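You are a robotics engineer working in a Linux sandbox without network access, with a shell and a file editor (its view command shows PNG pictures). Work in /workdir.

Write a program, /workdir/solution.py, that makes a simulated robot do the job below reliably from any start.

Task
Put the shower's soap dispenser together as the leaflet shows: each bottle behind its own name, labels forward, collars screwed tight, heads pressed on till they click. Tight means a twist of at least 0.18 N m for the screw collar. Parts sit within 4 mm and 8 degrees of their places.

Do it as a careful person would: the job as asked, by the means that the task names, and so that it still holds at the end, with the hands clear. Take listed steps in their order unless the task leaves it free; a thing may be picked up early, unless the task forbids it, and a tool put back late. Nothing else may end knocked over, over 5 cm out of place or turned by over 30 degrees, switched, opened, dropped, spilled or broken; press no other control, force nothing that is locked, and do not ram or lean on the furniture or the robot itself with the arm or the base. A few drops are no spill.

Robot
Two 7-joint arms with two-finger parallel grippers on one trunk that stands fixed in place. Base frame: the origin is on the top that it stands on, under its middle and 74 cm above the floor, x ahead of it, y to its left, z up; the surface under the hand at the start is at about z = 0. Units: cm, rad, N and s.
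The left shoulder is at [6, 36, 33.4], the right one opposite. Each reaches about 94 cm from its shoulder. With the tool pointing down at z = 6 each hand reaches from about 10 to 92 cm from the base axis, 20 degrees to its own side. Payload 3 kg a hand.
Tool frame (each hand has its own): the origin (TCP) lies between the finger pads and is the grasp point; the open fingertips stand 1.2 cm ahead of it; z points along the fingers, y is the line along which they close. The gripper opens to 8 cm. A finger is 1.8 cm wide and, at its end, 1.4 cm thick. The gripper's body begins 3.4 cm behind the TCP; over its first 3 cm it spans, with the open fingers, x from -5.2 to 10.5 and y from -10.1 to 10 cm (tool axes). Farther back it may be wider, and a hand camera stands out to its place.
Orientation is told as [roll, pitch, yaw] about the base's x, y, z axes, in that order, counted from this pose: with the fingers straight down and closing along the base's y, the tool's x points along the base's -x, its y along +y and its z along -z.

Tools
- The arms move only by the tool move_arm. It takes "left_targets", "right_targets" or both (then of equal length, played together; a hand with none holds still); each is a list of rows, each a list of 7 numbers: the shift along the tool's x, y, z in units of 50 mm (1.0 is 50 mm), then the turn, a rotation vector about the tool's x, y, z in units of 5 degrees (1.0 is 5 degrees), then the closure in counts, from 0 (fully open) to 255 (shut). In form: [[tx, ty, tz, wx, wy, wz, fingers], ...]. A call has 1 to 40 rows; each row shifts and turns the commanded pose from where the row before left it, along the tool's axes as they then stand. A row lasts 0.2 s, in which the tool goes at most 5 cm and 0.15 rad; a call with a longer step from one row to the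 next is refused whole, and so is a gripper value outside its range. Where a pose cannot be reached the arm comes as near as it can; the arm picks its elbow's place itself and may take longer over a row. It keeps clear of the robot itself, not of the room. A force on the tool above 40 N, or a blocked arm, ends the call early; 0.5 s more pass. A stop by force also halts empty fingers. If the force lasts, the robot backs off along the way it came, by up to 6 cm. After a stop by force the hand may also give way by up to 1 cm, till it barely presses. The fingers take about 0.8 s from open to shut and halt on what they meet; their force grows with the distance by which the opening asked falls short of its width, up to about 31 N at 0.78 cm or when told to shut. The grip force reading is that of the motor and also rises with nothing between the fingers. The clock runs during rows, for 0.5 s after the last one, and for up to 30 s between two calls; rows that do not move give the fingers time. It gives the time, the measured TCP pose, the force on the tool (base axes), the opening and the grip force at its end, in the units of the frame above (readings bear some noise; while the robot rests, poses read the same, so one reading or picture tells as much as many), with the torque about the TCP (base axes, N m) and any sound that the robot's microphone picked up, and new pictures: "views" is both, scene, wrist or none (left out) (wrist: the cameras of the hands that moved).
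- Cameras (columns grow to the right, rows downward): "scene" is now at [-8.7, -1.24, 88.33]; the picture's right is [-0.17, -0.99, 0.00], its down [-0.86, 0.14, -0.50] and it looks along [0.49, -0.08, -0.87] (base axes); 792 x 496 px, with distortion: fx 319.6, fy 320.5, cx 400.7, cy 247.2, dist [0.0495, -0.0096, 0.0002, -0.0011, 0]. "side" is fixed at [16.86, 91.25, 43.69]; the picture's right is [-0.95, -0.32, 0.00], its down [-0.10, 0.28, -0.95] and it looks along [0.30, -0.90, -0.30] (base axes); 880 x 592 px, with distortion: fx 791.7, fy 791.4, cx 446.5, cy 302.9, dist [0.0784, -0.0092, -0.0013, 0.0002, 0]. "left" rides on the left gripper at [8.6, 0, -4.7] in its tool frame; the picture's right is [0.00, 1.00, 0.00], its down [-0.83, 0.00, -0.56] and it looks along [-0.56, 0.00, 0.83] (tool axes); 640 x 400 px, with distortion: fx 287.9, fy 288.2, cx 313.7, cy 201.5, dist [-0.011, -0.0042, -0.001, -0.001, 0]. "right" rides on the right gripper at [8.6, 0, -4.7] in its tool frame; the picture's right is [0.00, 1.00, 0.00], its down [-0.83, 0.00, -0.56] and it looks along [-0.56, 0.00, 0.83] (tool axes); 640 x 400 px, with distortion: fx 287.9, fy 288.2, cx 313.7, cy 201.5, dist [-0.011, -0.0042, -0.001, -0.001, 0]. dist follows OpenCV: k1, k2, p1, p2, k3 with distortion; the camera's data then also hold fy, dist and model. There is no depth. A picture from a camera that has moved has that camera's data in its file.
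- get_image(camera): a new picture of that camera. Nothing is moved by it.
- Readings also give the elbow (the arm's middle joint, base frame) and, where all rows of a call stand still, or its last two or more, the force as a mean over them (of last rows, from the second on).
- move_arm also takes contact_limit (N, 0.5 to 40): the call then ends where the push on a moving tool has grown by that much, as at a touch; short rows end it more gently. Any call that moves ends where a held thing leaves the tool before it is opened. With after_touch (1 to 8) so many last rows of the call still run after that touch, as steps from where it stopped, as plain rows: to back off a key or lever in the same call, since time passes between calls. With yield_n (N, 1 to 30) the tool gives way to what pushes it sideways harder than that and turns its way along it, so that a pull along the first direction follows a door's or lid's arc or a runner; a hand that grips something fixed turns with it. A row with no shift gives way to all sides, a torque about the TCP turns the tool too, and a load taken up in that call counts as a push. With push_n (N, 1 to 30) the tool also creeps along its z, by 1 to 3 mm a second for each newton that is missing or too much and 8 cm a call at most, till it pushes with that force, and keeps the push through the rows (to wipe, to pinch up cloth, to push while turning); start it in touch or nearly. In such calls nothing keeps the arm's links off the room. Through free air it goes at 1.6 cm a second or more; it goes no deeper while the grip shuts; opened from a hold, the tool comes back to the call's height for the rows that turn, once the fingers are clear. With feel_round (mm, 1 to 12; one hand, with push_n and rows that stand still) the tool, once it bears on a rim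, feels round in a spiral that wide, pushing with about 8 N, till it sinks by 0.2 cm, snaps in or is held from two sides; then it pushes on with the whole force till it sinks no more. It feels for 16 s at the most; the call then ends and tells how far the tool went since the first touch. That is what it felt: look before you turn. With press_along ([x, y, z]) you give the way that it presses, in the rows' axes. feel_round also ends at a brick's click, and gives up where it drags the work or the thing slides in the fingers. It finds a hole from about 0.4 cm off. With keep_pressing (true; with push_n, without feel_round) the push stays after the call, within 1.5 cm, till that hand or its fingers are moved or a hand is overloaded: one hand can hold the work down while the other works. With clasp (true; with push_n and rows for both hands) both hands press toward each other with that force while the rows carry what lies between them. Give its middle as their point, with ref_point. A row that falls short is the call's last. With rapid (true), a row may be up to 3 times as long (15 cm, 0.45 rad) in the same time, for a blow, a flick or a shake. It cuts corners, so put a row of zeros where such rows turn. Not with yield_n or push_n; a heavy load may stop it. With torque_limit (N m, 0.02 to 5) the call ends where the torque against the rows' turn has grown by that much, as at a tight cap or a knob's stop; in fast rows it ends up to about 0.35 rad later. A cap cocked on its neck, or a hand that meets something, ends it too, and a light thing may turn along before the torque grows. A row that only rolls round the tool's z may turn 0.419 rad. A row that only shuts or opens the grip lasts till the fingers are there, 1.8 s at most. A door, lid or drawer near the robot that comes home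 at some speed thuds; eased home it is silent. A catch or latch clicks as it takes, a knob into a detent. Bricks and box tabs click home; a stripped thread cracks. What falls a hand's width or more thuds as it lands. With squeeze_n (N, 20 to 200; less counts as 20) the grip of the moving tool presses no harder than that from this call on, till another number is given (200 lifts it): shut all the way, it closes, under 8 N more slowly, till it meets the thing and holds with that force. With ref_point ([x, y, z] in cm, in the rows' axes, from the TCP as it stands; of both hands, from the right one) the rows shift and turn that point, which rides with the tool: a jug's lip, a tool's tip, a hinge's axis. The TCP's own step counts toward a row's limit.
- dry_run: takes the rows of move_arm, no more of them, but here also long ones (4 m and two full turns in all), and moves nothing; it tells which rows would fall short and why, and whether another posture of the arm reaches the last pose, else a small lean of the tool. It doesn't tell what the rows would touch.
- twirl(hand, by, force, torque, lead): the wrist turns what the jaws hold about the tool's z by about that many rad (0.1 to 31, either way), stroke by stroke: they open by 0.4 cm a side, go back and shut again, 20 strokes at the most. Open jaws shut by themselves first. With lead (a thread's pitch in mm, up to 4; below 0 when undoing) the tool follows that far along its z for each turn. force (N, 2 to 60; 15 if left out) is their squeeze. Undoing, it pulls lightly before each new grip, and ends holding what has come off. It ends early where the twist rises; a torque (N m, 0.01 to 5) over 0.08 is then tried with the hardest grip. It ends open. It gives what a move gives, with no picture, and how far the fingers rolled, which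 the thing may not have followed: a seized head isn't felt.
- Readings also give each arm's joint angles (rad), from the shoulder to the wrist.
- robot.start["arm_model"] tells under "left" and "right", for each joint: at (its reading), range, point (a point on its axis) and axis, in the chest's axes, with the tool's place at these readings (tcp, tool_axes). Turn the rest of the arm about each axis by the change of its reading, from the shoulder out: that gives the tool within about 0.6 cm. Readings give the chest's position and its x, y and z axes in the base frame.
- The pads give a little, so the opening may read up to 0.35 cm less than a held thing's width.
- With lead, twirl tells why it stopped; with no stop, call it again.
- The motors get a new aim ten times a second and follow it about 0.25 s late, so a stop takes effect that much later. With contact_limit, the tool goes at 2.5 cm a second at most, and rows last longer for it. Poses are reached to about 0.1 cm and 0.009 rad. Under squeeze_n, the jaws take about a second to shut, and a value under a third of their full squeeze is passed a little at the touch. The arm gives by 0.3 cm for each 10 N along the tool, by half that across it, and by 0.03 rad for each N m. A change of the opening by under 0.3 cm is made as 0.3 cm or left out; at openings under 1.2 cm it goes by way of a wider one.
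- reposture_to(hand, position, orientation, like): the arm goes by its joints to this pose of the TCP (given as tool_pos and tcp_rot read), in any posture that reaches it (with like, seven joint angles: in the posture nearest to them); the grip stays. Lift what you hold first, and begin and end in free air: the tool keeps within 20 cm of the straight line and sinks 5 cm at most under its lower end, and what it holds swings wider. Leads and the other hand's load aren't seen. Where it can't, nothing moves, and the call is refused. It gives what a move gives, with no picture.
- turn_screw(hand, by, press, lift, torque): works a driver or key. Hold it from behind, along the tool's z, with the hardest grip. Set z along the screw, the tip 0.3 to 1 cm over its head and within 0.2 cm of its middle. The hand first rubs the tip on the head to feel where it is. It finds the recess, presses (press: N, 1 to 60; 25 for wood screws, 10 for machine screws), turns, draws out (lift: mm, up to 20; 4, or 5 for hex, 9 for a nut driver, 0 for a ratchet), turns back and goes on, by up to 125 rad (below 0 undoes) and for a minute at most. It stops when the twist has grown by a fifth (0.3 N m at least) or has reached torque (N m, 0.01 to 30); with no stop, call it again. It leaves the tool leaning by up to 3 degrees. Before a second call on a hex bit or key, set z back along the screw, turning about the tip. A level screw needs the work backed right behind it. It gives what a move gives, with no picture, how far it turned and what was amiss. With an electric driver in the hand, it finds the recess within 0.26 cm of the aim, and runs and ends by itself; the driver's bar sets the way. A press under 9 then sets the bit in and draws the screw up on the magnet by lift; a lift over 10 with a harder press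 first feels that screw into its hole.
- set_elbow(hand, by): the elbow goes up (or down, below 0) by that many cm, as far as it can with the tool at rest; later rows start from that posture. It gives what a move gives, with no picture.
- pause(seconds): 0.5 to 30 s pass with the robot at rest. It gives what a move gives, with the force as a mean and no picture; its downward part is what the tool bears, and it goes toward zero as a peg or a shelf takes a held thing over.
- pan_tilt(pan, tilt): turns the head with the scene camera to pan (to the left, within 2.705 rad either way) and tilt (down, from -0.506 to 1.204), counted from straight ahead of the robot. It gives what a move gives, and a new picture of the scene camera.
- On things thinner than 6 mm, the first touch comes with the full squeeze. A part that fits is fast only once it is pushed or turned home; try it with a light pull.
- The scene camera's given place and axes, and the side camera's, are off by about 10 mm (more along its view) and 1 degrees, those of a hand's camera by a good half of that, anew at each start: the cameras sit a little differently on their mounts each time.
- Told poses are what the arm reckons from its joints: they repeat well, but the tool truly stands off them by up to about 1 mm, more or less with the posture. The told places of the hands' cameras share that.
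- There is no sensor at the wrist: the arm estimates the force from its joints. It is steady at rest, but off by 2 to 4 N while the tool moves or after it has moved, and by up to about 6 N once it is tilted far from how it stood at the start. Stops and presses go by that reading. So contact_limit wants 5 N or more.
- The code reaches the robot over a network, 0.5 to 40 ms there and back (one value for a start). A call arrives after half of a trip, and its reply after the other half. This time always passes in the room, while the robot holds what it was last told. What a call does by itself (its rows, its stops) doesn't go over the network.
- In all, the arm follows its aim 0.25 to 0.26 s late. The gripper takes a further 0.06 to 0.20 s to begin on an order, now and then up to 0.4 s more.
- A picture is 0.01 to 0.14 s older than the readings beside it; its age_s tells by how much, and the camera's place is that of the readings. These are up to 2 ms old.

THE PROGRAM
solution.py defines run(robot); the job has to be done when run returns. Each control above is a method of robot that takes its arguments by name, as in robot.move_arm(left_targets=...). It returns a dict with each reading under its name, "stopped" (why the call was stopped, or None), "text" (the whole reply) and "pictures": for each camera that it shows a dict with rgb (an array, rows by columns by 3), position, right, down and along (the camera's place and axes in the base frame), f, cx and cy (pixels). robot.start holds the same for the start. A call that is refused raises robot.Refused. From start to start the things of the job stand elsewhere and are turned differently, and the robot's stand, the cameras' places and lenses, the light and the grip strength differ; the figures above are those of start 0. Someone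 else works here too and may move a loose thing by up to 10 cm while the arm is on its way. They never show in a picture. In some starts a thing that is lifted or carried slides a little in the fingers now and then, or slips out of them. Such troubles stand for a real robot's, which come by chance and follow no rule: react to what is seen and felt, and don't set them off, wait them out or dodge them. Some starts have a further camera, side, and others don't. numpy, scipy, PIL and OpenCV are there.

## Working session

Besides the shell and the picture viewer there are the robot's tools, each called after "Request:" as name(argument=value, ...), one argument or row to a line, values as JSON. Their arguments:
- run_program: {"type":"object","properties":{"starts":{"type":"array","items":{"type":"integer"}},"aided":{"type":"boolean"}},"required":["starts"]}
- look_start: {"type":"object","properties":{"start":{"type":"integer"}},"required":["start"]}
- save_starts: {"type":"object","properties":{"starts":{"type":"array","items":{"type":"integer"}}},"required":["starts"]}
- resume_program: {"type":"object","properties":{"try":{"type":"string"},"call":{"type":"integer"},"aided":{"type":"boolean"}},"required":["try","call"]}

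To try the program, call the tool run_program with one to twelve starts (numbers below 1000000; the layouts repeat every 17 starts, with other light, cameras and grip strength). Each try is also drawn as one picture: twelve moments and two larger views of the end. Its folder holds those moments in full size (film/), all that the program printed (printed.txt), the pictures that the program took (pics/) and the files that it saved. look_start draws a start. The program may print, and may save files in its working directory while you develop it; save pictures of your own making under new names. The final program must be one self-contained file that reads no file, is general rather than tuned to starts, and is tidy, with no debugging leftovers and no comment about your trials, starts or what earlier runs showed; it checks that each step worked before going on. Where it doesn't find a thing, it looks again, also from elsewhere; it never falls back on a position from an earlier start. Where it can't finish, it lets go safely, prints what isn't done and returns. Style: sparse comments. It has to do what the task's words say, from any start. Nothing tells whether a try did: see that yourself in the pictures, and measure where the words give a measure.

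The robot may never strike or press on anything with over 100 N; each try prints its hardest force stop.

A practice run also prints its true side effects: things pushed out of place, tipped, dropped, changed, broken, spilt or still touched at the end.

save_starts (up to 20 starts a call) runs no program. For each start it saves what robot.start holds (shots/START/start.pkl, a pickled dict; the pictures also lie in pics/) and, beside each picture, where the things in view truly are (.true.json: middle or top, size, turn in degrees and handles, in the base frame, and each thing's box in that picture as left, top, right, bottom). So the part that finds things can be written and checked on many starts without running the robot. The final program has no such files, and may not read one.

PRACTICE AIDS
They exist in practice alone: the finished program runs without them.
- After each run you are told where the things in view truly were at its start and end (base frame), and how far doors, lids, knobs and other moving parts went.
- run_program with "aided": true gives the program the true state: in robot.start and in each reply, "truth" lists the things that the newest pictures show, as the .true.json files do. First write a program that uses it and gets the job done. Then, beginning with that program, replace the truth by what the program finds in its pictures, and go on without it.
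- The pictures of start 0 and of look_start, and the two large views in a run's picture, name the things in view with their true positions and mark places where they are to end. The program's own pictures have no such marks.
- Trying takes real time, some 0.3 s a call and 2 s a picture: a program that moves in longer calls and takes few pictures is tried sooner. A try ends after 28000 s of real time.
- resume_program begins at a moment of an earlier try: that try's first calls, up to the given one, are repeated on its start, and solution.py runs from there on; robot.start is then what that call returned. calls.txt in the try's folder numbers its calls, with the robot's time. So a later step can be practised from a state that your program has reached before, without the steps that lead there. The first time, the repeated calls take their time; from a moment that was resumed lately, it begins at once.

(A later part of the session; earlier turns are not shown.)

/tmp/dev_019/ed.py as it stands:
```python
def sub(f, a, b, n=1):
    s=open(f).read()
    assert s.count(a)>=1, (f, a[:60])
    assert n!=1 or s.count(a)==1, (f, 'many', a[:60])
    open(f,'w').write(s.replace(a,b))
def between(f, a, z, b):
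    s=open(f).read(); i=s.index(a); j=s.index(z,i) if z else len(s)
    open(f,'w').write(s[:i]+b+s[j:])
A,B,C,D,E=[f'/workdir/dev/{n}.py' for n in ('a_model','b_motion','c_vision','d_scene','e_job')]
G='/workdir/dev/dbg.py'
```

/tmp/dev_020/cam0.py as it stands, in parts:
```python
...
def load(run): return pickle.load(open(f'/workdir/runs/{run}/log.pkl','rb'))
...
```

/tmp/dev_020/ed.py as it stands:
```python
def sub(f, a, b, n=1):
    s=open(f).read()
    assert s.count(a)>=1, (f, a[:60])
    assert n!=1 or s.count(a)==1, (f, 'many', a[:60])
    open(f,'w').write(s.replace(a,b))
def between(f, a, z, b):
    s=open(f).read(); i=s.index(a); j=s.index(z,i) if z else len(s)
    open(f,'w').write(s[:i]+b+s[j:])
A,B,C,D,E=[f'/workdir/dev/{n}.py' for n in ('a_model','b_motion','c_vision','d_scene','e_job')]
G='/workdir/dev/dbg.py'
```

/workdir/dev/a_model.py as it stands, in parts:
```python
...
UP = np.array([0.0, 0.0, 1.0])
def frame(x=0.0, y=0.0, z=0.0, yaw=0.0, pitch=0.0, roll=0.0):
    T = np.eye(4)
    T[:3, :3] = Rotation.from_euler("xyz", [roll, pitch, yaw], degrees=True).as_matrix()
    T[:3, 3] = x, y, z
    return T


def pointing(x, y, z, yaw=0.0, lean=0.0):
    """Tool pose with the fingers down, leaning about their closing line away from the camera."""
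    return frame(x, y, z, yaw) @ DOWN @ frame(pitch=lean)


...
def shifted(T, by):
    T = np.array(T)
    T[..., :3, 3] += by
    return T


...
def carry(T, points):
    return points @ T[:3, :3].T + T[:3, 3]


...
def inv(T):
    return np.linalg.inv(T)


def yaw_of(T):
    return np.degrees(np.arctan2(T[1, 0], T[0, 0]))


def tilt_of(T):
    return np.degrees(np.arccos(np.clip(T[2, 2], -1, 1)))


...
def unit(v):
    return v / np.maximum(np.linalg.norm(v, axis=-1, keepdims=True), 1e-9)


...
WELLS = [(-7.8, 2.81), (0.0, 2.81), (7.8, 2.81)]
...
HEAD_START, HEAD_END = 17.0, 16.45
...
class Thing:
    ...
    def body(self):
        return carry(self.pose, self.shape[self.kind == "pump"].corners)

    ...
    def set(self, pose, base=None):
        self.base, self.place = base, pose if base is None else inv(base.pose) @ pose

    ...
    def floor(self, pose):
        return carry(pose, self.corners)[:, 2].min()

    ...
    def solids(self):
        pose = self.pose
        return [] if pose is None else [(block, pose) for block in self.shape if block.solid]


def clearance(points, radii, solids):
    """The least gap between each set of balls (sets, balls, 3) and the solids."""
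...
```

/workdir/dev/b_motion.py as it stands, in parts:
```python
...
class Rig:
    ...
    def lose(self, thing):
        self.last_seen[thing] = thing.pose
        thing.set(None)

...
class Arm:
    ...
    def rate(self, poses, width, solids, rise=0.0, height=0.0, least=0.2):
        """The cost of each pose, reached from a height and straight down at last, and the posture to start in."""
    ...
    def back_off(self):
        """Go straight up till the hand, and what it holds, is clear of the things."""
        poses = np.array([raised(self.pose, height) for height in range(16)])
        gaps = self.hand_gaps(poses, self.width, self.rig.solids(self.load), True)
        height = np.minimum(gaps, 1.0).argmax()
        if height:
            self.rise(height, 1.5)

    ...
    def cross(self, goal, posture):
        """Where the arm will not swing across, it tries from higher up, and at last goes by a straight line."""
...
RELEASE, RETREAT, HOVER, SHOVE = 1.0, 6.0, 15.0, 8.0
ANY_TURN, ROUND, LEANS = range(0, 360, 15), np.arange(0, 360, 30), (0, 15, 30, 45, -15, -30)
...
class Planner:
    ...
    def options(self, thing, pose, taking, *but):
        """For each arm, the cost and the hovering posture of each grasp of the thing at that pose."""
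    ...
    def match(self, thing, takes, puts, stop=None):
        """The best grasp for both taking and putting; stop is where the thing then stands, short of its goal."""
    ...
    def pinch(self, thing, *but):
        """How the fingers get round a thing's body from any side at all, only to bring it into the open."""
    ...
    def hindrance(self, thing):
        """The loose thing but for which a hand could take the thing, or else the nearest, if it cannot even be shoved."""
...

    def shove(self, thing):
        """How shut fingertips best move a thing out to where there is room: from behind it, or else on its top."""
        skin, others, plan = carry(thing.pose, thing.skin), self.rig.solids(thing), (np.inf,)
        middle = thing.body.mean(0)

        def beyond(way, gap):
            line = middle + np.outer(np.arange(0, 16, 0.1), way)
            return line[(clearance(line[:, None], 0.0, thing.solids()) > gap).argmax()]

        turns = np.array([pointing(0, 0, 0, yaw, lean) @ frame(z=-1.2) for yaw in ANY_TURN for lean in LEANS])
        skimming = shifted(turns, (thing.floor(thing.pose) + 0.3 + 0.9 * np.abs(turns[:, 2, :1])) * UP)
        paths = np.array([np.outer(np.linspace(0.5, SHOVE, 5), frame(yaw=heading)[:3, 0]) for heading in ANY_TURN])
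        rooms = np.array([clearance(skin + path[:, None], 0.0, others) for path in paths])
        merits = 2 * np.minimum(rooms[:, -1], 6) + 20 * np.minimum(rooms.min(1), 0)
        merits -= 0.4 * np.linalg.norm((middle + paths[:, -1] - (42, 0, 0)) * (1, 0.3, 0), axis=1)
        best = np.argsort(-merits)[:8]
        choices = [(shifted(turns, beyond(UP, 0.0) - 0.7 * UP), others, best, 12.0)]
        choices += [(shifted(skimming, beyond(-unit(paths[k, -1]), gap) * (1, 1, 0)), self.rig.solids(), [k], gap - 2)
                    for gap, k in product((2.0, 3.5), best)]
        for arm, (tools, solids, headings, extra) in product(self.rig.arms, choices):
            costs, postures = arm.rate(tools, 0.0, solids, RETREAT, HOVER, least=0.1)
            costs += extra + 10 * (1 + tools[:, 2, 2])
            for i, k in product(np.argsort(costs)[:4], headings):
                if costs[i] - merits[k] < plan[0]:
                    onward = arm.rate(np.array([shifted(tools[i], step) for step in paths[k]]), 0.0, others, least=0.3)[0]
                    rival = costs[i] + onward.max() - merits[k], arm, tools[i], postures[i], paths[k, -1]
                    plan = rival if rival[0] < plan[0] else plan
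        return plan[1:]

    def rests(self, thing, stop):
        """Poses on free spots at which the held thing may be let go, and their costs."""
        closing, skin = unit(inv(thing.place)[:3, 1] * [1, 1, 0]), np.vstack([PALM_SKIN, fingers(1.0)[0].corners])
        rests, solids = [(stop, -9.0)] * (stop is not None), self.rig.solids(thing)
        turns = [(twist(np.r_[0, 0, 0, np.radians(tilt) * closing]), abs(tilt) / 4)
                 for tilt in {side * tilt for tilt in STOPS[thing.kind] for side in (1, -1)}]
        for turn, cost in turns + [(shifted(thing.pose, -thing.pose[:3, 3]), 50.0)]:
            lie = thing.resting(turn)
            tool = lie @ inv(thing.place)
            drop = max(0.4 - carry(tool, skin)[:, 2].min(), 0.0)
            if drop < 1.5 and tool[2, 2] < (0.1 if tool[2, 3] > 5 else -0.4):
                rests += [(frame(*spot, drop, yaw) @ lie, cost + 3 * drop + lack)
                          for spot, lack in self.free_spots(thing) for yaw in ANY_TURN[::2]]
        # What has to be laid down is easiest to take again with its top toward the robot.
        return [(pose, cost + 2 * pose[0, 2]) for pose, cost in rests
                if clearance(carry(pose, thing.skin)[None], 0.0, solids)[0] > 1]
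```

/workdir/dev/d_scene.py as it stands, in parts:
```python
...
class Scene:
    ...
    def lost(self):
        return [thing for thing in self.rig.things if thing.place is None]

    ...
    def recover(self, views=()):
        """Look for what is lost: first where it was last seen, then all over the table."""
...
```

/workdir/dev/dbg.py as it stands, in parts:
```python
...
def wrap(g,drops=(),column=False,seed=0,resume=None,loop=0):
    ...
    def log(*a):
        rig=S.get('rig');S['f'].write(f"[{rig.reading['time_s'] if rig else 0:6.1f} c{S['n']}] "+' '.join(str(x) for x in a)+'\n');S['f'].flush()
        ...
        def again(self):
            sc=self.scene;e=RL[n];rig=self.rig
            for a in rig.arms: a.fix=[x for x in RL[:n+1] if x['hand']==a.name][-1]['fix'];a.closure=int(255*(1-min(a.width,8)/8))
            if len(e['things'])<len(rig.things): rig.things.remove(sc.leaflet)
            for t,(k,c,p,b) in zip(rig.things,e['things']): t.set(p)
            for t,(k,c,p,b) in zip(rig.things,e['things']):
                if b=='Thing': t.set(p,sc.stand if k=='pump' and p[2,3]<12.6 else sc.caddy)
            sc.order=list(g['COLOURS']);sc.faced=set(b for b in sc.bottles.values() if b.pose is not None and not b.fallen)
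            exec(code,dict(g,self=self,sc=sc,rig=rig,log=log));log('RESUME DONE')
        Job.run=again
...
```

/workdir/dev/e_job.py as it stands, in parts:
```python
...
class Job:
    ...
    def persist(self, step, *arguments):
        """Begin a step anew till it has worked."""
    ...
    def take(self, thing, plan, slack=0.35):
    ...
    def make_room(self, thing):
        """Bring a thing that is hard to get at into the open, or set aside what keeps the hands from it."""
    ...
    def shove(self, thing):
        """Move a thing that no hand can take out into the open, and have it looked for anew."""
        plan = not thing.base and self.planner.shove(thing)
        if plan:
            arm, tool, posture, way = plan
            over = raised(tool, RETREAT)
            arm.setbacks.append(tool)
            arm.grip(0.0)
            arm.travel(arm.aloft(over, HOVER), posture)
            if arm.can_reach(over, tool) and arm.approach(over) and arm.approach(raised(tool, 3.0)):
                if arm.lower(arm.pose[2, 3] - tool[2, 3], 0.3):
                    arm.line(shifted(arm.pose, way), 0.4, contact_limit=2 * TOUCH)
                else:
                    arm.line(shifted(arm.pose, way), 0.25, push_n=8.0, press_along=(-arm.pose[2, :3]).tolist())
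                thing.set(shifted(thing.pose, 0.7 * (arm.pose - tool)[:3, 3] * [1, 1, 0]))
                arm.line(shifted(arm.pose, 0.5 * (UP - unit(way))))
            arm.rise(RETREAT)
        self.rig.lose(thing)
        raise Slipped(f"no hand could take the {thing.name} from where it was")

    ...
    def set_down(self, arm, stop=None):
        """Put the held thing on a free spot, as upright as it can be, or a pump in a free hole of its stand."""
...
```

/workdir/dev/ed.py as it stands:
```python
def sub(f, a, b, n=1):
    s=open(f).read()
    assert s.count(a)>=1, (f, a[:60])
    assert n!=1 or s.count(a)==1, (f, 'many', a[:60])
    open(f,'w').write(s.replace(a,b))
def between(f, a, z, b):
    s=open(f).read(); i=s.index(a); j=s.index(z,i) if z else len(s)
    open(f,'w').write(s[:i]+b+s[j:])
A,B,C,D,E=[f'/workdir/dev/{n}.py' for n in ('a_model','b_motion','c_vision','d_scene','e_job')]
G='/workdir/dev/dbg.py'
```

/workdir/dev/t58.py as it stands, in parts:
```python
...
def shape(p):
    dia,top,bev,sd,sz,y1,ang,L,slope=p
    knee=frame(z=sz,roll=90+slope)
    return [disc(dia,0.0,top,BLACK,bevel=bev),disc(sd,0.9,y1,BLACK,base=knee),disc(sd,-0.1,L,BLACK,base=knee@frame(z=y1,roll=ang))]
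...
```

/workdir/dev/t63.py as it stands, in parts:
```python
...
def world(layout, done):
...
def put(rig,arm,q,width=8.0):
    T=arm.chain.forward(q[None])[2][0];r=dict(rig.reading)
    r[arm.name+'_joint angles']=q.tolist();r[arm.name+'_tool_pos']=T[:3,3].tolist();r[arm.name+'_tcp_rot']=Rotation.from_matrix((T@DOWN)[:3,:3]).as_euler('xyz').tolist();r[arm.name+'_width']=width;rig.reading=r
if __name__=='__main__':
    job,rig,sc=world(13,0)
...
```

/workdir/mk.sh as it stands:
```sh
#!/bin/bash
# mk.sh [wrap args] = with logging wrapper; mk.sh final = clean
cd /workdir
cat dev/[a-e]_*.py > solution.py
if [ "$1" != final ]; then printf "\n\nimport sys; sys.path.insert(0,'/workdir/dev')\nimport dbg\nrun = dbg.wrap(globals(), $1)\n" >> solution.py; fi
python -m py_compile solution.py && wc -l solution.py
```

```bash
cd /workdir && for s in 1 9 13; do echo "== $s"; sed -n '/LOOP START/,$p' runs/051_start$s/log.txt | grep -E "PRINT|passed its|Error|> take (stand|.*bottle)" | grep -v "has slipped out\|no hand could" | cut -c1-140 | head -30; done; sed -n '/LOOP START/,$p' runs/051_start13/log.txt | sed -n '/> shove/,$p' | head -40 | cut -c1-220
```

```text
== 1
[ 479.6 c283] PRINT the head is not where it was
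[ 520.6 c305]    move_arm right stopped:  row 1 (right hand): the force on the tool passed its limit at 40 N (the readings are from heard: N
[ 521.8 c306] PRINT FETCHED head trial 0
[ 555.1 c324] PRINT LANDED head [-1.8 10.5  2.2] 179 easy
[ 585.6 c338] PRINT FETCHED collar trial 1
[ 649.9 c369] PRINT LANDED collar [ 41.  -28.5   1.7] 90 HARD
[1036.7 c483] PRINT TRIAL FAILED collar it fails again and again
[1071.5 c497] PRINT FETCHED head trial 3
[1185.1 c542] PRINT TRIAL FAILED head the head is nowhere to be seen
[1212.2 c555] PRINT FETCHED head trial 4
[1244.2 c575] PRINT LANDED head [16.4  1.6  1.1] 90 easy
[1265.5 c588] PRINT FETCHED collar trial 5
[1302.5 c608] PRINT LANDED collar [-0.1  8.7  1.9] 180 HARD
[2110.7 c826] PRINT TRIAL FAILED collar it fails again and again
[2152.7 c840] PRINT the right hand met something on its way to the head
[2185.8 c859] PRINT FETCHED head trial 7
[2208.9 c870] PRINT LOOP DONE
== 9
[ 500.9 c297] PRINT FETCHED head trial 0
[ 531.0 c317] PRINT LANDED head [-16.2   3.2   1.1] 90 easy
[ 556.8 c328] PRINT FETCHED collar trial 1
[ 591.5 c349] PRINT LANDED collar [12.3 17.1  2. ] 177 HARD
[1159.2 c577] PRINT TRIAL FAILED collar it fails again and again
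[1205.8 c594] PRINT FETCHED head trial 3
[1237.8 c614] PRINT LANDED head [-0.6 12.9  1.1] 90 HARD
[1282.2 c640] PRINT the head has been brought into the open
[1327.8 c666] PRINT FETCHED head trial 4
[1346.8 c676] PRINT LOOP DONE
== 13
[ 464.2 c260] PRINT FETCHED head trial 0
[ 510.9 c284] PRINT LANDED head [-5.3  7.5  1.1] 90 HARD
[2049.2 c785] PRINT TRIAL FAILED head it fails again and again
[2078.5 c802] PRINT FETCHED collar trial 2
[2113.3 c823] PRINT LANDED collar [-3.6  9.2  1.9] 180 easy
[2140.1 c834] PRINT FETCHED head trial 3
[2348.4 c918] PRINT LANDED head [-11.2   8.3   0. ] 0 HARD
[2383.9 c921] PRINT the head is not where it was
[4419.6 c1658] PRINT the right hand met something on its way to the head
[4472.3 c1688] PRINT the head has been brought into the open
[4523.1 c1713] PRINT FETCHED head trial 4
[4539.5 c1722] PRINT LOOP DONE
[ 510.9 c284] > shove head [ 29.1 -10.3   1.1]
[ 555.6 c292]    move_arm left stopped:  row 9 (left hand): TOUCH heard: None [28.25, -11.9, 3.64] [-1.4, -4.1, 0.4] 0.0
[ 562.6 c293]   OFF left [2.15 0.6 ] [20.5 -9.8  3.6] [ 0.599  0.82   0.78   2.053 -1.     1.203 -3.178]
[ 564.2 c295] > lose head [23.8 -9.1  1.1]
[ 564.2 c295] PRINT no hand could take the head from where it was
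[ 564.2 c295] > examine head [23.8 -9.1  1.1] tilt 90
[ 589.5 c307] > search 3 views ['head'][]
[ 589.5 c307]   FOUND head centre [ 29.1 -10.9   1.1] tilt 90
[ 589.5 c307] > make_room head [ 29.7 -10.1   1.1] tilt 90
[ 589.5 c307] > shove head [ 29.7 -10.1   1.1]
[ 636.7 c316]   TEXT dry_run right hand would fall short: row 1, 2, 3, 4 (row 1: the arm would meet the robot's body; short by 1.7 cm and 0.0 rad; another posture of the arm reaches the last pose) [None]
[ 637.7 c317] > lose head [ 29.7 -10.1   1.1]
[ 637.7 c317] PRINT no hand could take the head from where it was
[ 637.7 c317] > examine head [ 29.7 -10.1   1.1] tilt 90
[ 668.8 c333] > search 3 views ['head'][]
[ 668.8 c333]   FOUND head centre [ 29.1 -10.9   1.1] tilt 90
[ 668.8 c333] > make_room head [ 29.8 -10.1   1.1] tilt 90
[ 668.8 c333] > shove head [ 29.8 -10.1   1.1]
[ 714.1 c342]   TEXT dry_run right hand would fall short: row 1, 2, 3, 4 (row 1: the arm would meet the robot's body; short by 1.7 cm and 0.0 rad; another posture of the arm reaches the last pose) [None]
[ 715.1 c343] > lose head [ 29.8 -10.1   1.1]
[ 715.1 c343] PRINT no hand could take the head from where it was
[ 715.1 c343] > examine head [ 29.8 -10.1   1.1] tilt 90
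[ 749.1 c359] > search 3 views ['head'][]
[ 749.1 c359]   FOUND head centre [ 29.1 -10.9   1.1] tilt 90
[ 749.1 c359] > make_room head [ 29.8 -10.1   1.1] tilt 90
[ 749.1 c359] > shove head [ 29.8 -10.1   1.1]
[ 793.7 c368]   TEXT dry_run right hand would fall short: row 1, 2, 3, 4 (row 1: the arm would meet the robot's body; short by 1.6 cm and 0.0 rad; another posture of the arm reaches the last pose) [None]
[ 794.6 c369] > lose head [ 29.8 -10.1   1.1]
[ 794.6 c369] PRINT no hand could take the head from where it was
[ 794.6 c369] > examine head [ 29.8 -10.1   1.1] tilt 90
[ 827.8 c385] > search 3 views ['head'][]
[ 827.8 c385]   FOUND head centre [ 29.1 -10.9   1.1] tilt 90
[ 827.8 c385] > make_room head [ 29.8 -10.1   1.1] tilt 90
[ 827.8 c385] > shove head [ 29.8 -10.1   1.1]
[ 872.7 c394]   TEXT dry_run right hand would fall short: row 1, 2 (row 1: the arm would meet the robot's body; short by 1.7 cm and 0.0 rad; another posture of the arm reaches the last pose) [None]
[ 874.0 c395] > lose head [ 29.8 -10.1   1.1]
[ 874.0 c395] PRINT no hand could take the head from where it was
[ 874.0 c395] > examine head [ 29.8 -10.1   1.1] tilt 90
[ 907.9 c411] > search 3 views ['head'][]
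[ 907.9 c411]   FOUND head centre [ 29.1 -10.9   1.1] tilt 90
```

```bash
cd /workdir && ls runs/051_start1 | head; grep -nE "^ *(30[2-6])\b" runs/051_start1/calls.txt | cut -c1-420; grep -l "passed its limit" runs/*/log.txt | tr '\n' ' '
```

```text
calls.txt
film
film.png
log.pkl
log.txt
pics
printed.txt
solution.py
302:302 517.2 s move_arm
303:303 518.0 s move_arm
304:304 519.7 s move_arm
305:305 520.6 s move_arm
306:306 521.8 s move_arm
runs/021_start7/log.txt runs/024_start15/log.txt runs/024_start16/log.txt runs/036_start42/log.txt runs/045_start70/log.txt runs/046_start66/log.txt runs/051_start1/log.txt 
```

```bash
cd /workdir && grep -H -B2 "passed its limit" runs/0{36,45,46}*/log.txt | cut -c1-250; grep -c "> take" runs/0[3-5]*/log.txt | awk -F: '{s+=$2} END{print s" takes"}'
```

```text
runs/036_start42/log.txt-[1556.4 c612] RESUME DONE
runs/036_start42/log.txt-[1556.4 c612] > put 432
runs/036_start42/log.txt:[1561.4 c613]    reposture_to left stopped: stopped (left hand): the force on the tool passed its limit at 46 N (the readings are from heard: None [41.31, 24.8, 16.76] [1.1, -0.6, 1.7] 2.16
runs/036_start42/log.txt:[1565.1 c617]    move_arm left stopped:  row 5 (left hand): the force on the tool passed its limit at 45 N (the readings are from  heard: None [40.93, 25.61, 16.65] [-1.0, -1.0, 3.3] 2.16
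--
runs/045_start70/log.txt-[1364.6 c662] > take head right cost 2.9 at [35.4  3.   0. ] lean 0 tilt 0 rel 0 w 2.15 direct True
runs/045_start70/log.txt-[1374.6 c665]     v160 follow head s0.87 n60 moved 0.03/0.4 err -0.02 -0.15 0.00 yaw 0.1 tilt 0/0.0
runs/045_start70/log.txt:[1377.3 c667]    move_arm right stopped:  row 4 (right hand): the force on the tool passed its limit at 41 N (the readings are from heard: None [35.36, 2.98, 6.21] [-0.2, -1.2, 0.9] 4.4
--
runs/046_start66/log.txt-[ 866.4 c604] > put 432
runs/046_start66/log.txt-[ 874.2 c608]     v152 turned collar s0.60 n111 moved 0.11/0.0 err 0.09 0.11 0.13 yaw -0.1 tilt 0/0.2
runs/046_start66/log.txt:[ 875.5 c609]    move_arm left stopped:  row 4 (left hand): the force on the tool passed its limit at 47 N (the readings are from  heard: None [57.26, -16.99, 13.89] [-2.3, 0.1, 0.9] 3.3
--
runs/046_start66/log.txt-[ 876.5 c610] > put 432
runs/046_start66/log.txt-[ 882.2 c612]     v154 turned collar s0.56 n112 moved 0.08/0.0 err 0.04 -0.03 0.16 yaw 0.3 tilt 2/0.1
runs/046_start66/log.txt:[ 883.6 c613]    move_arm left stopped:  row 4 (left hand): the force on the tool passed its limit at 44 N (the readings are from  heard: None [57.17, -17.04, 13.06] [0.5, 0.5, 0.9] 3.3
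325 takes
```

```bash
cd /workdir/dev && grep -n "def pointing" -A6 a_model.py && grep -n "SHOVE" *_*.py | grep -v "^t" | cut -c1-140 && cat > t89.py <<'EOF'
from t63 import *
import time
def near_case(i):
    rng=np.random.default_rng(1000+i);kind='head' if i%5<3 else 'collar'
    job,rig,sc=world(i%17,0)
    for p in sc.pumps: p.shape=p.shape[3:]
    th=(sc.heads if kind=='head' else sc.collars)[2];rig.things=[t for t in rig.things if t.pose is not None]
    for k in range(2): sc.heads[k].set(sc.caddy.pose@frame(*WELLS[k],HEAD_END),sc.caddy)
    lies=[l for l in th.lies() if abs(np.sin(np.radians(2*tilt_of(l))))<.3]
    while True:
        p=(sc.caddy.pose@frame(rng.uniform(-12,12),rng.uniform(7.5,10)))[:2,3]
        lie=lies[rng.integers(len(lies))] if rng.random()<.4 or kind!='head' else lies[-1-rng.integers(2)]
        pose=frame(*p,0,rng.uniform(0,360))@lie
        if clearance(carry(pose,th.skin)[None],0.0,rig.solids(th))[0]>0.02: break
    th.set(pose)
    for a in rig.arms: put(rig,a,a.home_posture)
    return job,rig,sc,th
if __name__=='__main__':
  for i in range(int(sys.argv[1]),34,2):
    job,rig,sc,th=near_case(i);pl=job.planner;t0=time.process_time();o=pl.options(th,th.pose,True);C=inv(sc.caddy.pose)
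    if np.isfinite(pl.match(th,o,o).cost): r='take'
    elif pl.pinch(th): r='pinch'
    else:
        s=pl.shove(th)
        r='none' if not s else ('top' if np.hypot(*(s[1][:2,3]-th.body.mean(0)[:2]))<1.7 else 'behind')+f' {s[0].name} at {(C@s[1])[:3,3].round(1)} lean {np.degrees(np.arccos(-s[1][2,2])):.0f} way {(C[:3,:3]@s[3]).round(0)}'
    print(i,th.kind,carry(C,th.body.mean(0))[:2].round(1),round(tilt_of(th.pose)),r,round(time.process_time()-t0),flush=True)
EOF
(python t89.py 0 > ../v/n0.txt & python t89.py 1 > ../v/n1.txt; wait); cat ../v/n0.txt ../v/n1.txt | sort -n
```

```text
24:def pointing(x, y, z, yaw=0.0, lean=0.0):
25-    """Tool pose with the fingers down, leaning about their closing line away from the camera."""
26-    return frame(x, y, z, yaw) @ DOWN @ frame(pitch=lean)
27-
28-
29-def twist(v):
30-    T = np.eye(4)
b_motion.py:339:RELEASE, RETREAT, HOVER, SHOVE = 1.0, 6.0, 15.0, 8.0
b_motion.py:509:        paths = np.array([np.outer(np.linspace(0.5, SHOVE, 5), frame(yaw=heading)[:3, 0]) for heading in ANY_TURN])
0 head [2. 9.] 90 top right at [1.9 9.6 2.5] lean 30 way [6. 5. 0.] 8
1 head [-5.9  8.2] 90 pinch 1
2 head [-2.4  8.3] 90 none 7
3 collar [5.4 8.4] 90 none 7
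4 collar [8.1 7.8] 90 none 7
5 head [-8.7 10.5] 180 take 1
6 head [1.2 9.4] 90 top right at [1.2 9.7 2.6] lean 15 way [8. 0. 0.] 9
7 head [-11.8   9.7] 90 top left at [-11.7  10.    2.6] lean 15 way [1. 8. 0.] 9
8 collar [-8.   9.5] 0 pinch 2
9 collar [2.6 8.9] 0 none 8
10 head [-11.    8.1] 90 top right at [-11.1   8.7   2.5] lean 30 way [-8.  3.  0.] 9
11 head [-13.2  10.5] 180 take 1
12 head [-4.7  7.9] 180 top left at [-4.7  8.5  2.5] lean 30 way [-2.  8.  0.] 9
13 collar [-6.3  8.8] 90 pinch 2
14 collar [-1.5  9. ] 0 none 7
15 head [-1.9  8.8] 90 top right at [-2.   9.4  2.5] lean 30 way [-7.  5.  0.] 9
16 head [-5.1  8. ] 180 top left at [-5.1  8.6  2.5] lean 30 way [5. 6. 0.] 9
17 head [8.6 9.2] 90 top right at [8.4 9.7 2.5] lean 30 way [-1.  8.  0.] 9
18 collar [2.3 8.6] 180 none 8
19 collar [-6.8  8.5] 90 pinch 2
20 head [-0.1  8.5] 90 top right at [-0.1  9.1  2.5] lean 30 way [-5.  6.  0.] 9
21 head [12.2  8.7] 90 none 7
22 head [-12.   11.3] 90 pinch 3
23 collar [6.  9.4] 0 pinch 2
24 collar [-11.    9.7] 180 pinch 2
25 head [2.  8.8] 180 top right at [2.1 9.4 2.5] lean 30 way [5. 6. 0.] 9
26 head [1.3 8.2] 0 none 8
27 head [-12.3   7.8] 90 top right at [-12.4   8.3   2.5] lean 30 way [-8.  3.  0.] 11
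28 collar [7.6 8.5] 90 none 7
29 collar [8.1 9.6] 180 take 1
30 head [-7.3  9.6] 90 pinch 2
31 head [3.9 8.6] 90 pinch 2
32 head [4.2 9.4] 90 pinch 2
33 collar [7.9 9.7] 0 take 0
```

```bash
cd /workdir/dev && cat > /tmp/e2.py <<'EOF'
from ed import *
between(B,'    def shove(self, thing):','    def rests(self, thing, stop):','''    def ways_out(self, thing, headings):
        """For each heading that is free, how far to slide the thing along it till it has room, and the cost of that."""
        skin, others, ways = carry(thing.pose, thing.skin), self.rig.solids(thing), []
        for heading in headings:
            path = np.outer(np.arange(2.0, 21.0), frame(yaw=heading)[:3, 0])
            rooms = clearance(skin + path[:, None], 0.0, others)
            costs = 0.2 * np.arange(len(path)) - 2 * np.minimum(rooms, 6) - 20 * np.minimum(np.minimum.accumulate(rooms), 0)
            costs += 0.4 * np.linalg.norm((thing.body.mean(0) + path - (42, 0, 0)) * (1, 0.3, 0), axis=1)
            if rooms[:4].min() > -0.5:
                ways.append((path[costs.argmin()], costs.min()))
        return sorted(ways, key=lambda way: way[1])

    def shove(self, thing):
        """How shut fingertips best move a thing out to where there is room: from behind it, or else on its top."""
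        others, middle, plan = self.rig.solids(thing), thing.body.mean(0), (np.inf,)

        def beyond(start, way, gap):
            line = start + np.outer(np.arange(0, 16, 0.1), way)
            return line[::-1][(clearance(line[::-1, None], 0.0, thing.solids()) < gap).argmax()]

        yaws = yaw_of(self.rig.things[0].pose) + np.array(ANY_TURN)
        turns = np.array([pointing(0, 0, 0, yaw, lean) @ frame(z=-1.2) for yaw in yaws for lean in (0, 25, 45, -14, -26)])
        skimming = shifted(turns, (thing.floor(thing.pose) + 0.3 + 1.5 * np.abs(turns[:, 2, :1])) * UP)
        ways = self.ways_out(thing, yaws)
        choices = [(shifted(turns, beyond(middle, UP, 0.0) - 0.7 * UP), others, ways, 20.0)]
        for (way, cost), gap, aside in product(ways, (1.6, 3.0), (0.0, 0.9, -0.9)):
            start = beyond(middle + aside * np.cross(unit(way), UP), -unit(way), gap) * (1, 1, 0)
            choices.append((shifted(skimming, start), self.rig.solids(), [(way + gap * unit(way), cost)], gap + 3 * abs(aside)))
        for (tools, solids, ways, extra), arm in product(choices, self.rig.arms):
            if ways and extra + ways[0][1] < plan[0]:
                costs, postures = arm.rate(tools, 0.0, solids, RETREAT, HOVER, least=0.1)
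                costs += extra + 10 * (1 + tools[:, 2, 2])
                for i, (way, cost) in product(np.argsort(costs)[:4], ways):
                    if costs[i] + cost < plan[0]:
                        onward = arm.rate(np.linspace(tools[i], shifted(tools[i], way), 9), 0.0, others, least=0.1)[0]
                        rival = costs[i] + cost + onward.max(), arm, tools[i], postures[i], way
                        plan = rival if rival[0] < plan[0] else plan
        return plan[1:]

''')
sub(B,'RELEASE, RETREAT, HOVER, SHOVE = 1.0, 6.0, 15.0, 8.0','RELEASE, RETREAT, HOVER = 1.0, 6.0, 15.0')
EOF
PYTHONPATH=. python /tmp/e2.py; (python t89.py 0 > ../v/n0.txt & python t89.py 1 > ../v/n1.txt; wait); cat ../v/n0.txt ../v/n1.txt | sort -n | grep -v "take\|pinch"
```

```text
0 head [2. 9.] 90 behind right at [ 6.  10.6  2. ] lean 26 way [-5. -1.  0.] 36
2 head [-2.4  8.3] 90 none 25
3 collar [5.4 8.4] 90 none 30
4 collar [8.1 7.8] 90 none 23
6 head [1.2 9.4] 90 behind right at [3.9 9.7 1.8] lean 14 way [-4. -0.  0.] 22
7 head [-11.8   9.7] 90 behind left at [-7.3 12.5  1.8] lean 14 way [-4. -2.  0.] 41
9 collar [2.6 8.9] 0 none 25
10 head [-11.    8.1] 90 behind left at [-4.8  8.6  2. ] lean 26 way [-9.  0.  0.] 44
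12 head [-4.7  7.9] 180 top left at [-4.7  8.5  2.4] lean 26 way [-2.  6.  0.] 29
14 collar [-1.5  9. ] 0 none 26
15 head [-1.9  8.8] 90 behind right at [2.1 9.3 2. ] lean 26 way [-20.  -0.   0.] 40
16 head [-5.1  8. ] 180 behind right at [-1.4  9.4  2. ] lean 26 way [-17.  -0.   0.] 30
17 head [8.6 9.2] 90 behind right at [13.6 11.4  2.2] lean 45 way [-3. -1.  0.] 36
18 collar [2.3 8.6] 180 none 26
20 head [-0.1  8.5] 90 behind right at [2.6 9.  2. ] lean 26 way [-21.   0.   0.] 30
21 head [12.2  8.7] 90 none 30
25 head [2.  8.8] 180 behind right at [-1.9  9.3  2. ] lean 26 way [19. -0.  0.] 31
26 head [1.3 8.2] 0 none 27
27 head [-12.3   7.8] 90 behind left at [-8.5 11.6  2. ] lean 26 way [-5. -3.  0.] 51
28 collar [7.6 8.5] 90 none 22
```

```bash
cd /workdir/dev && cat > /tmp/e3.py <<'EOF'
from ed import *
between(B,'    def ways_out(self, thing, headings):','    def shove(self, thing):','''    def ways_out(self, thing, headings):
        """The slides along these headings that give the thing more room, and their costs, the best first."""
        skin, others, ways = carry(thing.pose, thing.skin), self.rig.solids(thing), []
        for heading in headings:
            path = np.outer(np.arange(22.0), frame(yaw=heading)[:3, 0])
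            rooms = clearance(skin + path[:, None], 0.0, others)
            gains = np.minimum(rooms - rooms[0], 6) + 10 * np.minimum(np.minimum.accumulate(rooms) + 0.3, 0)
            end = (gains - 0.1 * np.arange(len(path))).argmax()
            remote = np.linalg.norm((thing.body.mean(0) + path[end] - (42, 0, 0)) * (1, 0.3, 0))
            ways += [(path[end], 0.2 * end + 0.4 * remote - 2 * gains[end])] * bool(gains[end] > 1)
        return sorted(ways, key=lambda way: way[1])

''')
EOF
PYTHONPATH=. python /tmp/e3.py; cat > t90.py <<'EOF'
from t89 import *
for i in [0,2,3,4,6,7,9,10,12,14,15,16,17,18,20,21,25,26,27,28][int(sys.argv[1])::2]:
    job,rig,sc,th=near_case(i);pl=job.planner;t0=time.process_time();C=inv(sc.caddy.pose);r=''
    for _ in range(4):
        o=pl.options(th,th.pose,True)
        if np.isfinite(pl.match(th,o,o).cost): r+='take';break
        if pl.pinch(th): r+='pinch';break
        h=pl.hindrance(th)
        if h: r+=f'-{h.name} ';rig.things.remove(h);continue
        s=pl.shove(th)
        r+='none' if not s else ('top' if np.hypot(*(s[1][:2,3]-th.body.mean(0)[:2]))<1.7 else 'behind')+f' {s[0].name} at {(C@s[1])[:3,3].round(1)} lean {np.degrees(np.arccos(-s[1][2,2])):.0f} way {(C[:3,:3]@s[3]).round(0)}'
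        break
    print(i,th.kind,carry(C,th.body.mean(0))[:2].round(1),round(tilt_of(th.pose)),'caddy',sc.caddy.pose[:2,3],round(yaw_of(sc.caddy.pose)),r,round(time.process_time()-t0),flush=True)
EOF
(python t90.py 0 > ../v/n0.txt & python t90.py 1 > ../v/n1.txt; wait); cat ../v/n0.txt ../v/n1.txt | sort -n
```

```text
0 head [2. 9.] 90 caddy [42.  -4.3] -81 top right at [2.  9.6 2.5] lean 26 way [4. 6. 0.] 28
2 head [-2.4  8.3] 90 caddy [ 46.  -17.8] 177 -stand pinch 4
3 collar [5.4 8.4] 90 caddy [44.6  0.2] -9 none 23
4 collar [8.1 7.8] 90 caddy [ 39.5 -15. ] -90 -stand none 43
6 head [1.2 9.4] 90 caddy [47.1 -8.7] -91 top right at [1.2 9.7 2.5] lean 14 way [19.  0.  0.] 12
7 head [-11.8   9.7] 90 caddy [39.   9.7] 127 -stand pinch 5
9 collar [2.6 8.9] 0 caddy [54.9  3.4] -6 none 24
10 head [-11.    8.1] 90 caddy [39.7  1.5] -175 behind left at [-4.8  8.6  2. ] lean 26 way [-9.  0.  0.] 36
12 head [-4.7  7.9] 180 caddy [33.4  7.7] 178 top left at [-4.7  8.5  2.4] lean 26 way [-2.  7.  0.] 53
14 collar [-1.5  9. ] 0 caddy [41.4  2.1] -80 none 27
15 head [-1.9  8.8] 90 caddy [30.6 11.7] 110 behind right at [2.1 9.3 2. ] lean 26 way [-21.  -0.   0.] 34
16 head [-5.1  8. ] 180 caddy [38.4  0.9] 83 behind right at [-1.4  9.4  2. ] lean 26 way [-17.  -0.   0.] 31
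17 head [8.6 9.2] 90 caddy [42.  -4.3] -81 behind right at [5.9 9.2 2. ] lean 26 way [20. 11.  0.] 42
18 collar [2.3 8.6] 180 caddy [58.   5.6] 179 -stand pinch 7
20 head [-0.1  8.5] 90 caddy [44.6  0.2] -9 behind right at [2.6 9.  2. ] lean 26 way [-22.   0.   0.] 25
21 head [12.2  8.7] 90 caddy [ 39.5 -15. ] -90 -stand pinch 4
25 head [2.  8.8] 180 caddy [40.5  0.8] -65 behind right at [-1.9  9.3  2. ] lean 26 way [19. -0.  0.] 29
26 head [1.3 8.2] 0 caddy [54.9  3.4] -6 none 27
27 head [-12.3   7.8] 90 caddy [39.7  1.5] -175 behind left at [-8.5 11.6  2. ] lean 26 way [-5. -3.  0.] 40
28 collar [7.6 8.5] 90 caddy [ 58.9 -14.2] 179 -stand pinch 4
```

```bash
cd /workdir/dev && cat > /tmp/e4.py <<'EOF'
from ed import *
sub(G,"            if len(e['things'])<len(rig.things): rig.things.remove(sc.leaflet)\n","""            for kind in set(t.kind for t in rig.things):
                for t in [t for t in rig.things if t.kind==kind][sum(x[0]==kind for x in e['things']):]: rig.things.remove(t)
""")
sub(G,"exec(code,dict(g,self=self,sc=sc,rig=rig,log=log));","exec(code,dict(g,self=self,sc=sc,rig=rig,log=log,S=S));")
sub(E,"0.7 * (arm.pose - tool)","0.8 * (arm.pose - tool)")
EOF
PYTHONPATH=. python /tmp/e4.py; cat > x5.py <<'EOF'
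spot=(sc.caddy.pose@frame(0,8.5))[:2,3]
for t in sc.lost():
    if t.kind in('head','collar'): t.set(frame(*spot,0))
t=min([x for x in rig.things if x.kind in('head','collar')],key=lambda x:np.linalg.norm(x.pose[:2,3]-spot));t.haunts=[t.pose];rig.lose(t)
def fetch(t):
    t,plan=self.planner.plan([t],None)
    if not np.isfinite(plan.cost): self.make_room(t)
    self.take(t,plan);return plan.arm
import __main__
for i in range(7):
    try: sc.recover();arm=fetch(t);log('PRINT FETCHED');self.set_down(arm);break
    except Slipped as e:
        log('PRINT',e)
        for a in rig.arms: a.back_off()
if self.stand_home is not None: self.persist(self.return_stand)
EOF
python - <<'EOF'
import pickle
for r,c in (('051_start13',310),('051_start1',620),('051_start9',361)):
    L=pickle.load(open(f'/workdir/runs/{r}/log.pkl','rb'));print(r,[(n,e['call']) for n,e in enumerate(L) if c-32<e['call']<c])
EOF
cd ..; ./mk.sh "resume=('051_start13',73,open('/workdir/dev/x5.py').read())"
```

```text
051_start13 [(71, 280), (72, 284), (73, 301), (74, 305), (75, 307)]
051_start1 [(175, 598), (176, 601), (177, 605), (178, 608), (179, 612), (180, 616), (181, 619)]
051_start9 [(80, 338), (81, 341), (82, 345), (83, 349), (84, 353), (85, 357)]
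1902 solution.py
```

```bash
cd /workdir && ./mk.sh "resume=('051_start13',72,open('/workdir/dev/x5.py').read())"
```

```text
1902 solution.py
```

Request:
resume_program(
  try="051_start13",
  call=284,
)

```text
start 13: the program ran to its end; ended at 1182 s after 193 calls; force stops 0; side effects: none; picture: runs/052_start13/film.png
truly, at the start (base frame, cm): dispenser caddy middle [32.4, -1.8, 1.8], turned 124.0 degrees; drip tray middle [50.7, -5.2, 1.1], turned -88.0 degrees; green dispenser bottle middle [30.0, 30.4, 6.1], turned -71.0 degrees; dip pump middle [51.1, -24.7, 8.8], turned -85.0 degrees; orange dispenser bottle middle [30.7, 18.1, 6.1], turned -126.0 degrees; dip pump middle [51.6, -30.7, 8.8], turned -85.0 degrees; blue dispenser bottle middle [40.2, 17.2, 6.1], turned -43.0 degrees; dip pump middle [52.2, -36.7, 8.8], turned -85.0 degrees; screw collar middle [35.4, -22.1, 1.0], turned 118.0 degrees; pump head middle [26.8, -25.1, 1.1], turned -106.0 degrees; screw collar middle [42.7, -26.0, 1.0], turned 80.0 degrees; pump head middle [20.5, -29.7, 1.1], turned -91.0 degrees; screw collar middle [36.8, -31.8, 1.0], turned -73.0 degrees; pump head middle [23.3, -35.6, 1.1], turned -67.0 degrees; leaflet middle [65.8, 21.6, 13.3], turned -86.0 degrees; pump stand middle [51.6, -30.7, 6.1], turned -85.0 degrees
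truly, at the end (base frame, cm): dispenser caddy middle [32.4, -1.8, 1.8], turned 124.0 degrees; drip tray middle [35.3, 0.1, 3.9], turned -56.0 degrees; green dispenser bottle middle [34.5, -9.7, 7.1], turned 124.0 degrees; dip pump middle [25.7, 3.0, 9.8], turned -41.0 degrees; orange dispenser bottle middle [30.1, -3.4, 7.1], turned 124.0 degrees; dip pump middle [30.1, -3.4, 9.8], turned -42.0 degrees; blue dispenser bottle middle [25.8, 3.1, 7.1], turned 123.0 degrees; dip pump middle [34.4, -9.7, 9.8], turned -41.0 degrees; screw collar middle [35.4, -22.1, 1.0], turned 118.0 degrees; pump head middle [26.8, -25.1, 1.1], turned -106.0 degrees; screw collar middle [42.7, -26.0, 1.0], turned 80.0 degrees; pump head middle [33.2, -15.9, 0.8], turned -35.0 degrees; screw collar middle [36.8, -31.8, 1.0], turned -73.0 degrees; pump head middle [23.3, -35.6, 1.1], turned -67.0 degrees
```

```bash
cd /workdir && grep -vE "^\[.*\]     v" runs/052_start13/log.txt | cut -c1-230 | head -70
```

```text
[ 510.9 c0] WALL 84.0
[ 510.9 c0] > lose head [ 29.2 -10.3   1.1]
[ 510.9 c0] > examine head [ 29.2 -10.3   1.1] tilt 90
[ 534.8 c12] > search 3 views ['head'][]
[ 534.8 c12]   FOUND head centre [ 28.6 -11.2   1.1] tilt 90
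[ 534.8 c12] > make_room head [ 29.1 -10.3   1.1] tilt 90
[ 534.8 c12] > shove head [ 29.1 -10.3   1.1]
[ 585.6 c24] > lose head [ 30.9 -15.2   1.1]
[ 585.6 c24] PRINT no hand could take the head from where it was
[ 585.6 c24] > examine head [ 30.9 -15.2   1.1] tilt 90
[ 605.2 c37] > search 3 views ['head'][]
[ 605.2 c37]   FOUND head centre [ 31.9 -15.2   1.1] tilt 90
[ 605.2 c37] > make_room head [ 32.3 -14.2   1.1] tilt 90
[ 605.2 c37] > shove head [ 32.3 -14.2   1.1]
[ 667.5 c48]    move_arm right stopped:  row 9 (right hand): TOUCH heard: None [31.29, -11.68, 12.18] [0.1, 1.1, 5.7] 0.0
[ 668.3 c49]   TEXT move_arm right hand out of reach, approached as far as the arm can: row 1 (row 1: the arm would meet the robot's body; short by 0.9 cm and 0.0 rad) / right joints allow a turn about the tool's z of: [0.0, -5.76
[ 668.3 c49]   OFF right [3.91 0.29] [ 31.3 -11.7  18.2] [-1.562  0.251  2.046  2.857 -1.967  0.168  1.787]
[ 668.3 c49] > lose head [ 32.3 -14.2   1.1]
[ 668.3 c49] PRINT no hand could take the head from where it was
[ 668.3 c49] > examine head [ 32.3 -14.2   1.1] tilt 90
[ 706.2 c65] > search 3 views ['head'][]
[ 706.2 c65]   FOUND head centre [ 31.9 -15.2   1.1] tilt 90
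[ 706.2 c65] > make_room head [ 32.3 -14.2   1.1] tilt 90
[ 706.2 c65] > shove head [ 32.3 -14.2   1.1]
[ 767.7 c76]    move_arm right stopped:  row 8 (right hand): TOUCH heard: None [31.11, -11.35, 12.23] [0.5, 1.4, 3.0] 0.0
[ 768.6 c77]   TEXT move_arm right hand out of reach, approached as far as the arm can: row 1 (row 1: the arm would meet the robot's body; short by 1.0 cm and 0.0 rad) / right joints allow a turn about the tool's z of: [0.0, -5.76
[ 768.6 c77]   OFF right [4.05 0.26] [ 31.1 -11.4  18.2] [-1.552  0.248  2.049  2.859 -1.925  0.175  1.763]
[ 768.6 c77] > lose head [ 32.3 -14.2   1.1]
[ 768.6 c77] PRINT no hand could take the head from where it was
[ 768.6 c77] > examine head [ 32.3 -14.2   1.1] tilt 90
[ 807.9 c93] > search 3 views ['head'][]
[ 807.9 c93]   FOUND head centre [ 31.9 -15.2   1.1] tilt 90
[ 807.9 c93] > make_room head [ 32.3 -14.3   1.1] tilt 90
[ 807.9 c93] > shove head [ 32.3 -14.3   1.1]
[ 868.3 c104]    move_arm right stopped:  row 9 (right hand): TOUCH heard: None [31.21, -11.71, 12.16] [-0.1, 1.5, 2.7] 0.0
[ 869.2 c105]   TEXT move_arm right hand out of reach, approached as far as the arm can: row 1 (row 1: the arm would meet the robot's body; short by 0.9 cm and 0.0 rad) / right joints allow a turn about the tool's z of: [0.0, -5.7
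[ 869.2 c105]   OFF right [3.94 0.11] [ 31.2 -11.7  18.2] [-1.571  0.244  2.054  2.859 -1.937  0.161  1.763]
[ 869.2 c105] > lose head [ 32.3 -14.3   1.1]
[ 869.2 c105] PRINT no hand could take the head from where it was
[ 869.2 c105] > examine head [ 32.3 -14.3   1.1] tilt 90
[ 907.2 c121] > search 3 views ['head'][]
[ 907.2 c121]   FOUND head centre [ 31.9 -15.2   1.1] tilt 90
[ 907.2 c121] > make_room head [ 32.3 -14.2   1.1] tilt 90
[ 907.2 c121] > shove head [ 32.3 -14.2   1.1]
[ 967.5 c132]    move_arm right stopped:  row 9 (right hand): TOUCH heard: None [31.31, -11.77, 12.18] [-0.5, 2.5, 2.0] 0.0
[ 968.4 c133]   TEXT move_arm right hand out of reach, approached as far as the arm can: row 1 (row 1: the arm would meet the robot's body; short by 0.7 cm and 0.0 rad) / right joints allow a turn about the tool's z of: [0.0, -5.7
[ 968.4 c133]   OFF right [3.79 0.  ] [ 31.3 -11.8  18.2] [-1.607  0.248  2.091  2.866 -1.913  0.162  1.738]
[ 968.4 c133] > lose head [ 32.3 -14.2   1.1]
[ 968.4 c133] PRINT no hand could take the head from where it was
[ 968.4 c133] > examine head [ 32.3 -14.2   1.1] tilt 90
[1007.8 c149] > search 3 views ['head'][]
[1007.8 c149]   FOUND head centre [ 31.9 -15.2   1.1] tilt 90
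[1007.8 c149] > make_room head [ 32.3 -14.2   1.1] tilt 90
[1007.8 c149] > shove head [ 32.3 -14.2   1.1]
[1068.8 c160]    move_arm right stopped:  row 9 (right hand): TOUCH heard: None [31.26, -11.77, 12.13] [-0.2, 2.4, 3.2] 0.0
[1069.7 c161]   TEXT move_arm right hand out of reach, approached as far as the arm can: row 2 (row 2: the arm would meet the robot's body; short by 1.8 cm and 0.0 rad) / right joints allow a turn about the tool's z of: [0.0, -5.7
[1069.7 c161]   OFF right [3.78 0.46] [ 31.3 -11.8  18.1] [-1.599  0.246  2.084  2.862 -1.929  0.164  1.763]
[1069.7 c161] > lose head [ 32.3 -14.2   1.1]
[1069.7 c161] PRINT no hand could take the head from where it was
[1069.7 c161] > examine head [ 32.3 -14.2   1.1] tilt 90
[1109.5 c177] > search 3 views ['head'][]
[1109.5 c177]   FOUND head centre [ 31.9 -15.2   1.1] tilt 90
[1109.5 c177] > make_room head [ 32.3 -14.2   1.1] tilt 90
[1109.5 c177] > shove head [ 32.3 -14.2   1.1]
[1169.6 c188]    move_arm right stopped:  row 9 (right hand): TOUCH heard: None [31.26, -11.71, 12.17] [0.3, 1.9, 3.6] 0.0
[1170.6 c189]   TEXT move_arm right hand out of reach, approached as far as the arm can: row 2 (row 2: the arm would meet the robot's body; short by 1.9 cm and 0.0 rad) / right joints allow a turn about the tool's z of: [0.0, -5.7
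[1170.6 c189]   OFF right [3.91 0.11] [ 31.3 -11.7  18.2] [-1.569  0.255  2.049  2.864 -1.923  0.169  1.744]
[1170.6 c189] > lose head [ 32.3 -14.2   1.1]
[1170.6 c189] PRINT no hand could take the head from where it was
[1170.6 c189] RESUME DONE
```

```bash
cd /workdir && ./mk.sh "resume=('051_start1',178,open('/workdir/dev/x5.py').read())"
```

```text
1902 solution.py
```

Request:
resume_program(
  try="051_start1",
  call=608,
)

```text
start 1: the program ran to its end; ended at 1700 s after 85 calls; force stops 1, the hardest at 40 N; side effects: none; picture: runs/053_start1/film.png
truly, at the start (base frame, cm): dispenser caddy middle [58.0, 5.6, 1.8], turned 179.0 degrees; drip tray middle [15.8, 4.4, 1.1], turned 80.0 degrees; green dispenser bottle middle [26.1, 30.4, 6.1], turned -93.0 degrees; dip pump middle [48.1, -14.0, 8.8], turned -62.0 degrees; orange dispenser bottle middle [37.2, 37.5, 6.1], turned -14.0 degrees; dip pump middle [50.9, -19.3, 8.8], turned -62.0 degrees; blue dispenser bottle middle [36.8, 22.7, 6.1], turned 96.0 degrees; dip pump middle [53.7, -24.7, 8.8], turned -62.0 degrees; screw collar middle [26.9, 2.0, 1.0], turned 118.0 degrees; pump head middle [31.4, -4.2, 1.1], turned -114.0 degrees; screw collar middle [37.9, -12.4, 1.0], turned 99.0 degrees; pump head middle [27.6, -10.4, 1.1], turned -71.0 degrees; screw collar middle [34.6, -22.7, 1.0], turned 60.0 degrees; pump head middle [15.5, -11.3, 1.1], turned -123.0 degrees; leaflet middle [62.1, 39.5, 13.3], turned -91.0 degrees; pump stand middle [50.9, -19.3, 6.1], turned -62.0 degrees
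truly, at the end (base frame, cm): dispenser caddy middle [58.0, 5.6, 1.8], turned 179.0 degrees; drip tray middle [58.0, 8.9, 3.9], turned 179.0 degrees; green dispenser bottle middle [65.7, 2.7, 7.1], turned 179.0 degrees; dip pump middle [50.2, 2.8, 9.8], turned -46.0 degrees; orange dispenser bottle middle [58.0, 2.7, 7.1], turned 179.0 degrees; dip pump middle [58.0, 2.8, 9.8], turned -46.0 degrees; blue dispenser bottle middle [50.3, 2.8, 7.1], turned 179.0 degrees; dip pump middle [65.7, 2.6, 9.8], turned -47.0 degrees; screw collar middle [18.5, 35.5, 1.7], turned 114.0 degrees; pump head middle [61.5, -4.6, 1.1], turned -69.0 degrees; screw collar middle [37.9, -12.4, 1.0], turned 99.0 degrees; pump head middle [81.8, 5.4, 1.1], turned -34.0 degrees; screw collar middle [58.0, -3.1, 1.0], turned 21.0 degrees; pump head middle [42.9, 5.7, 0.8], turned 74.0 degrees
```

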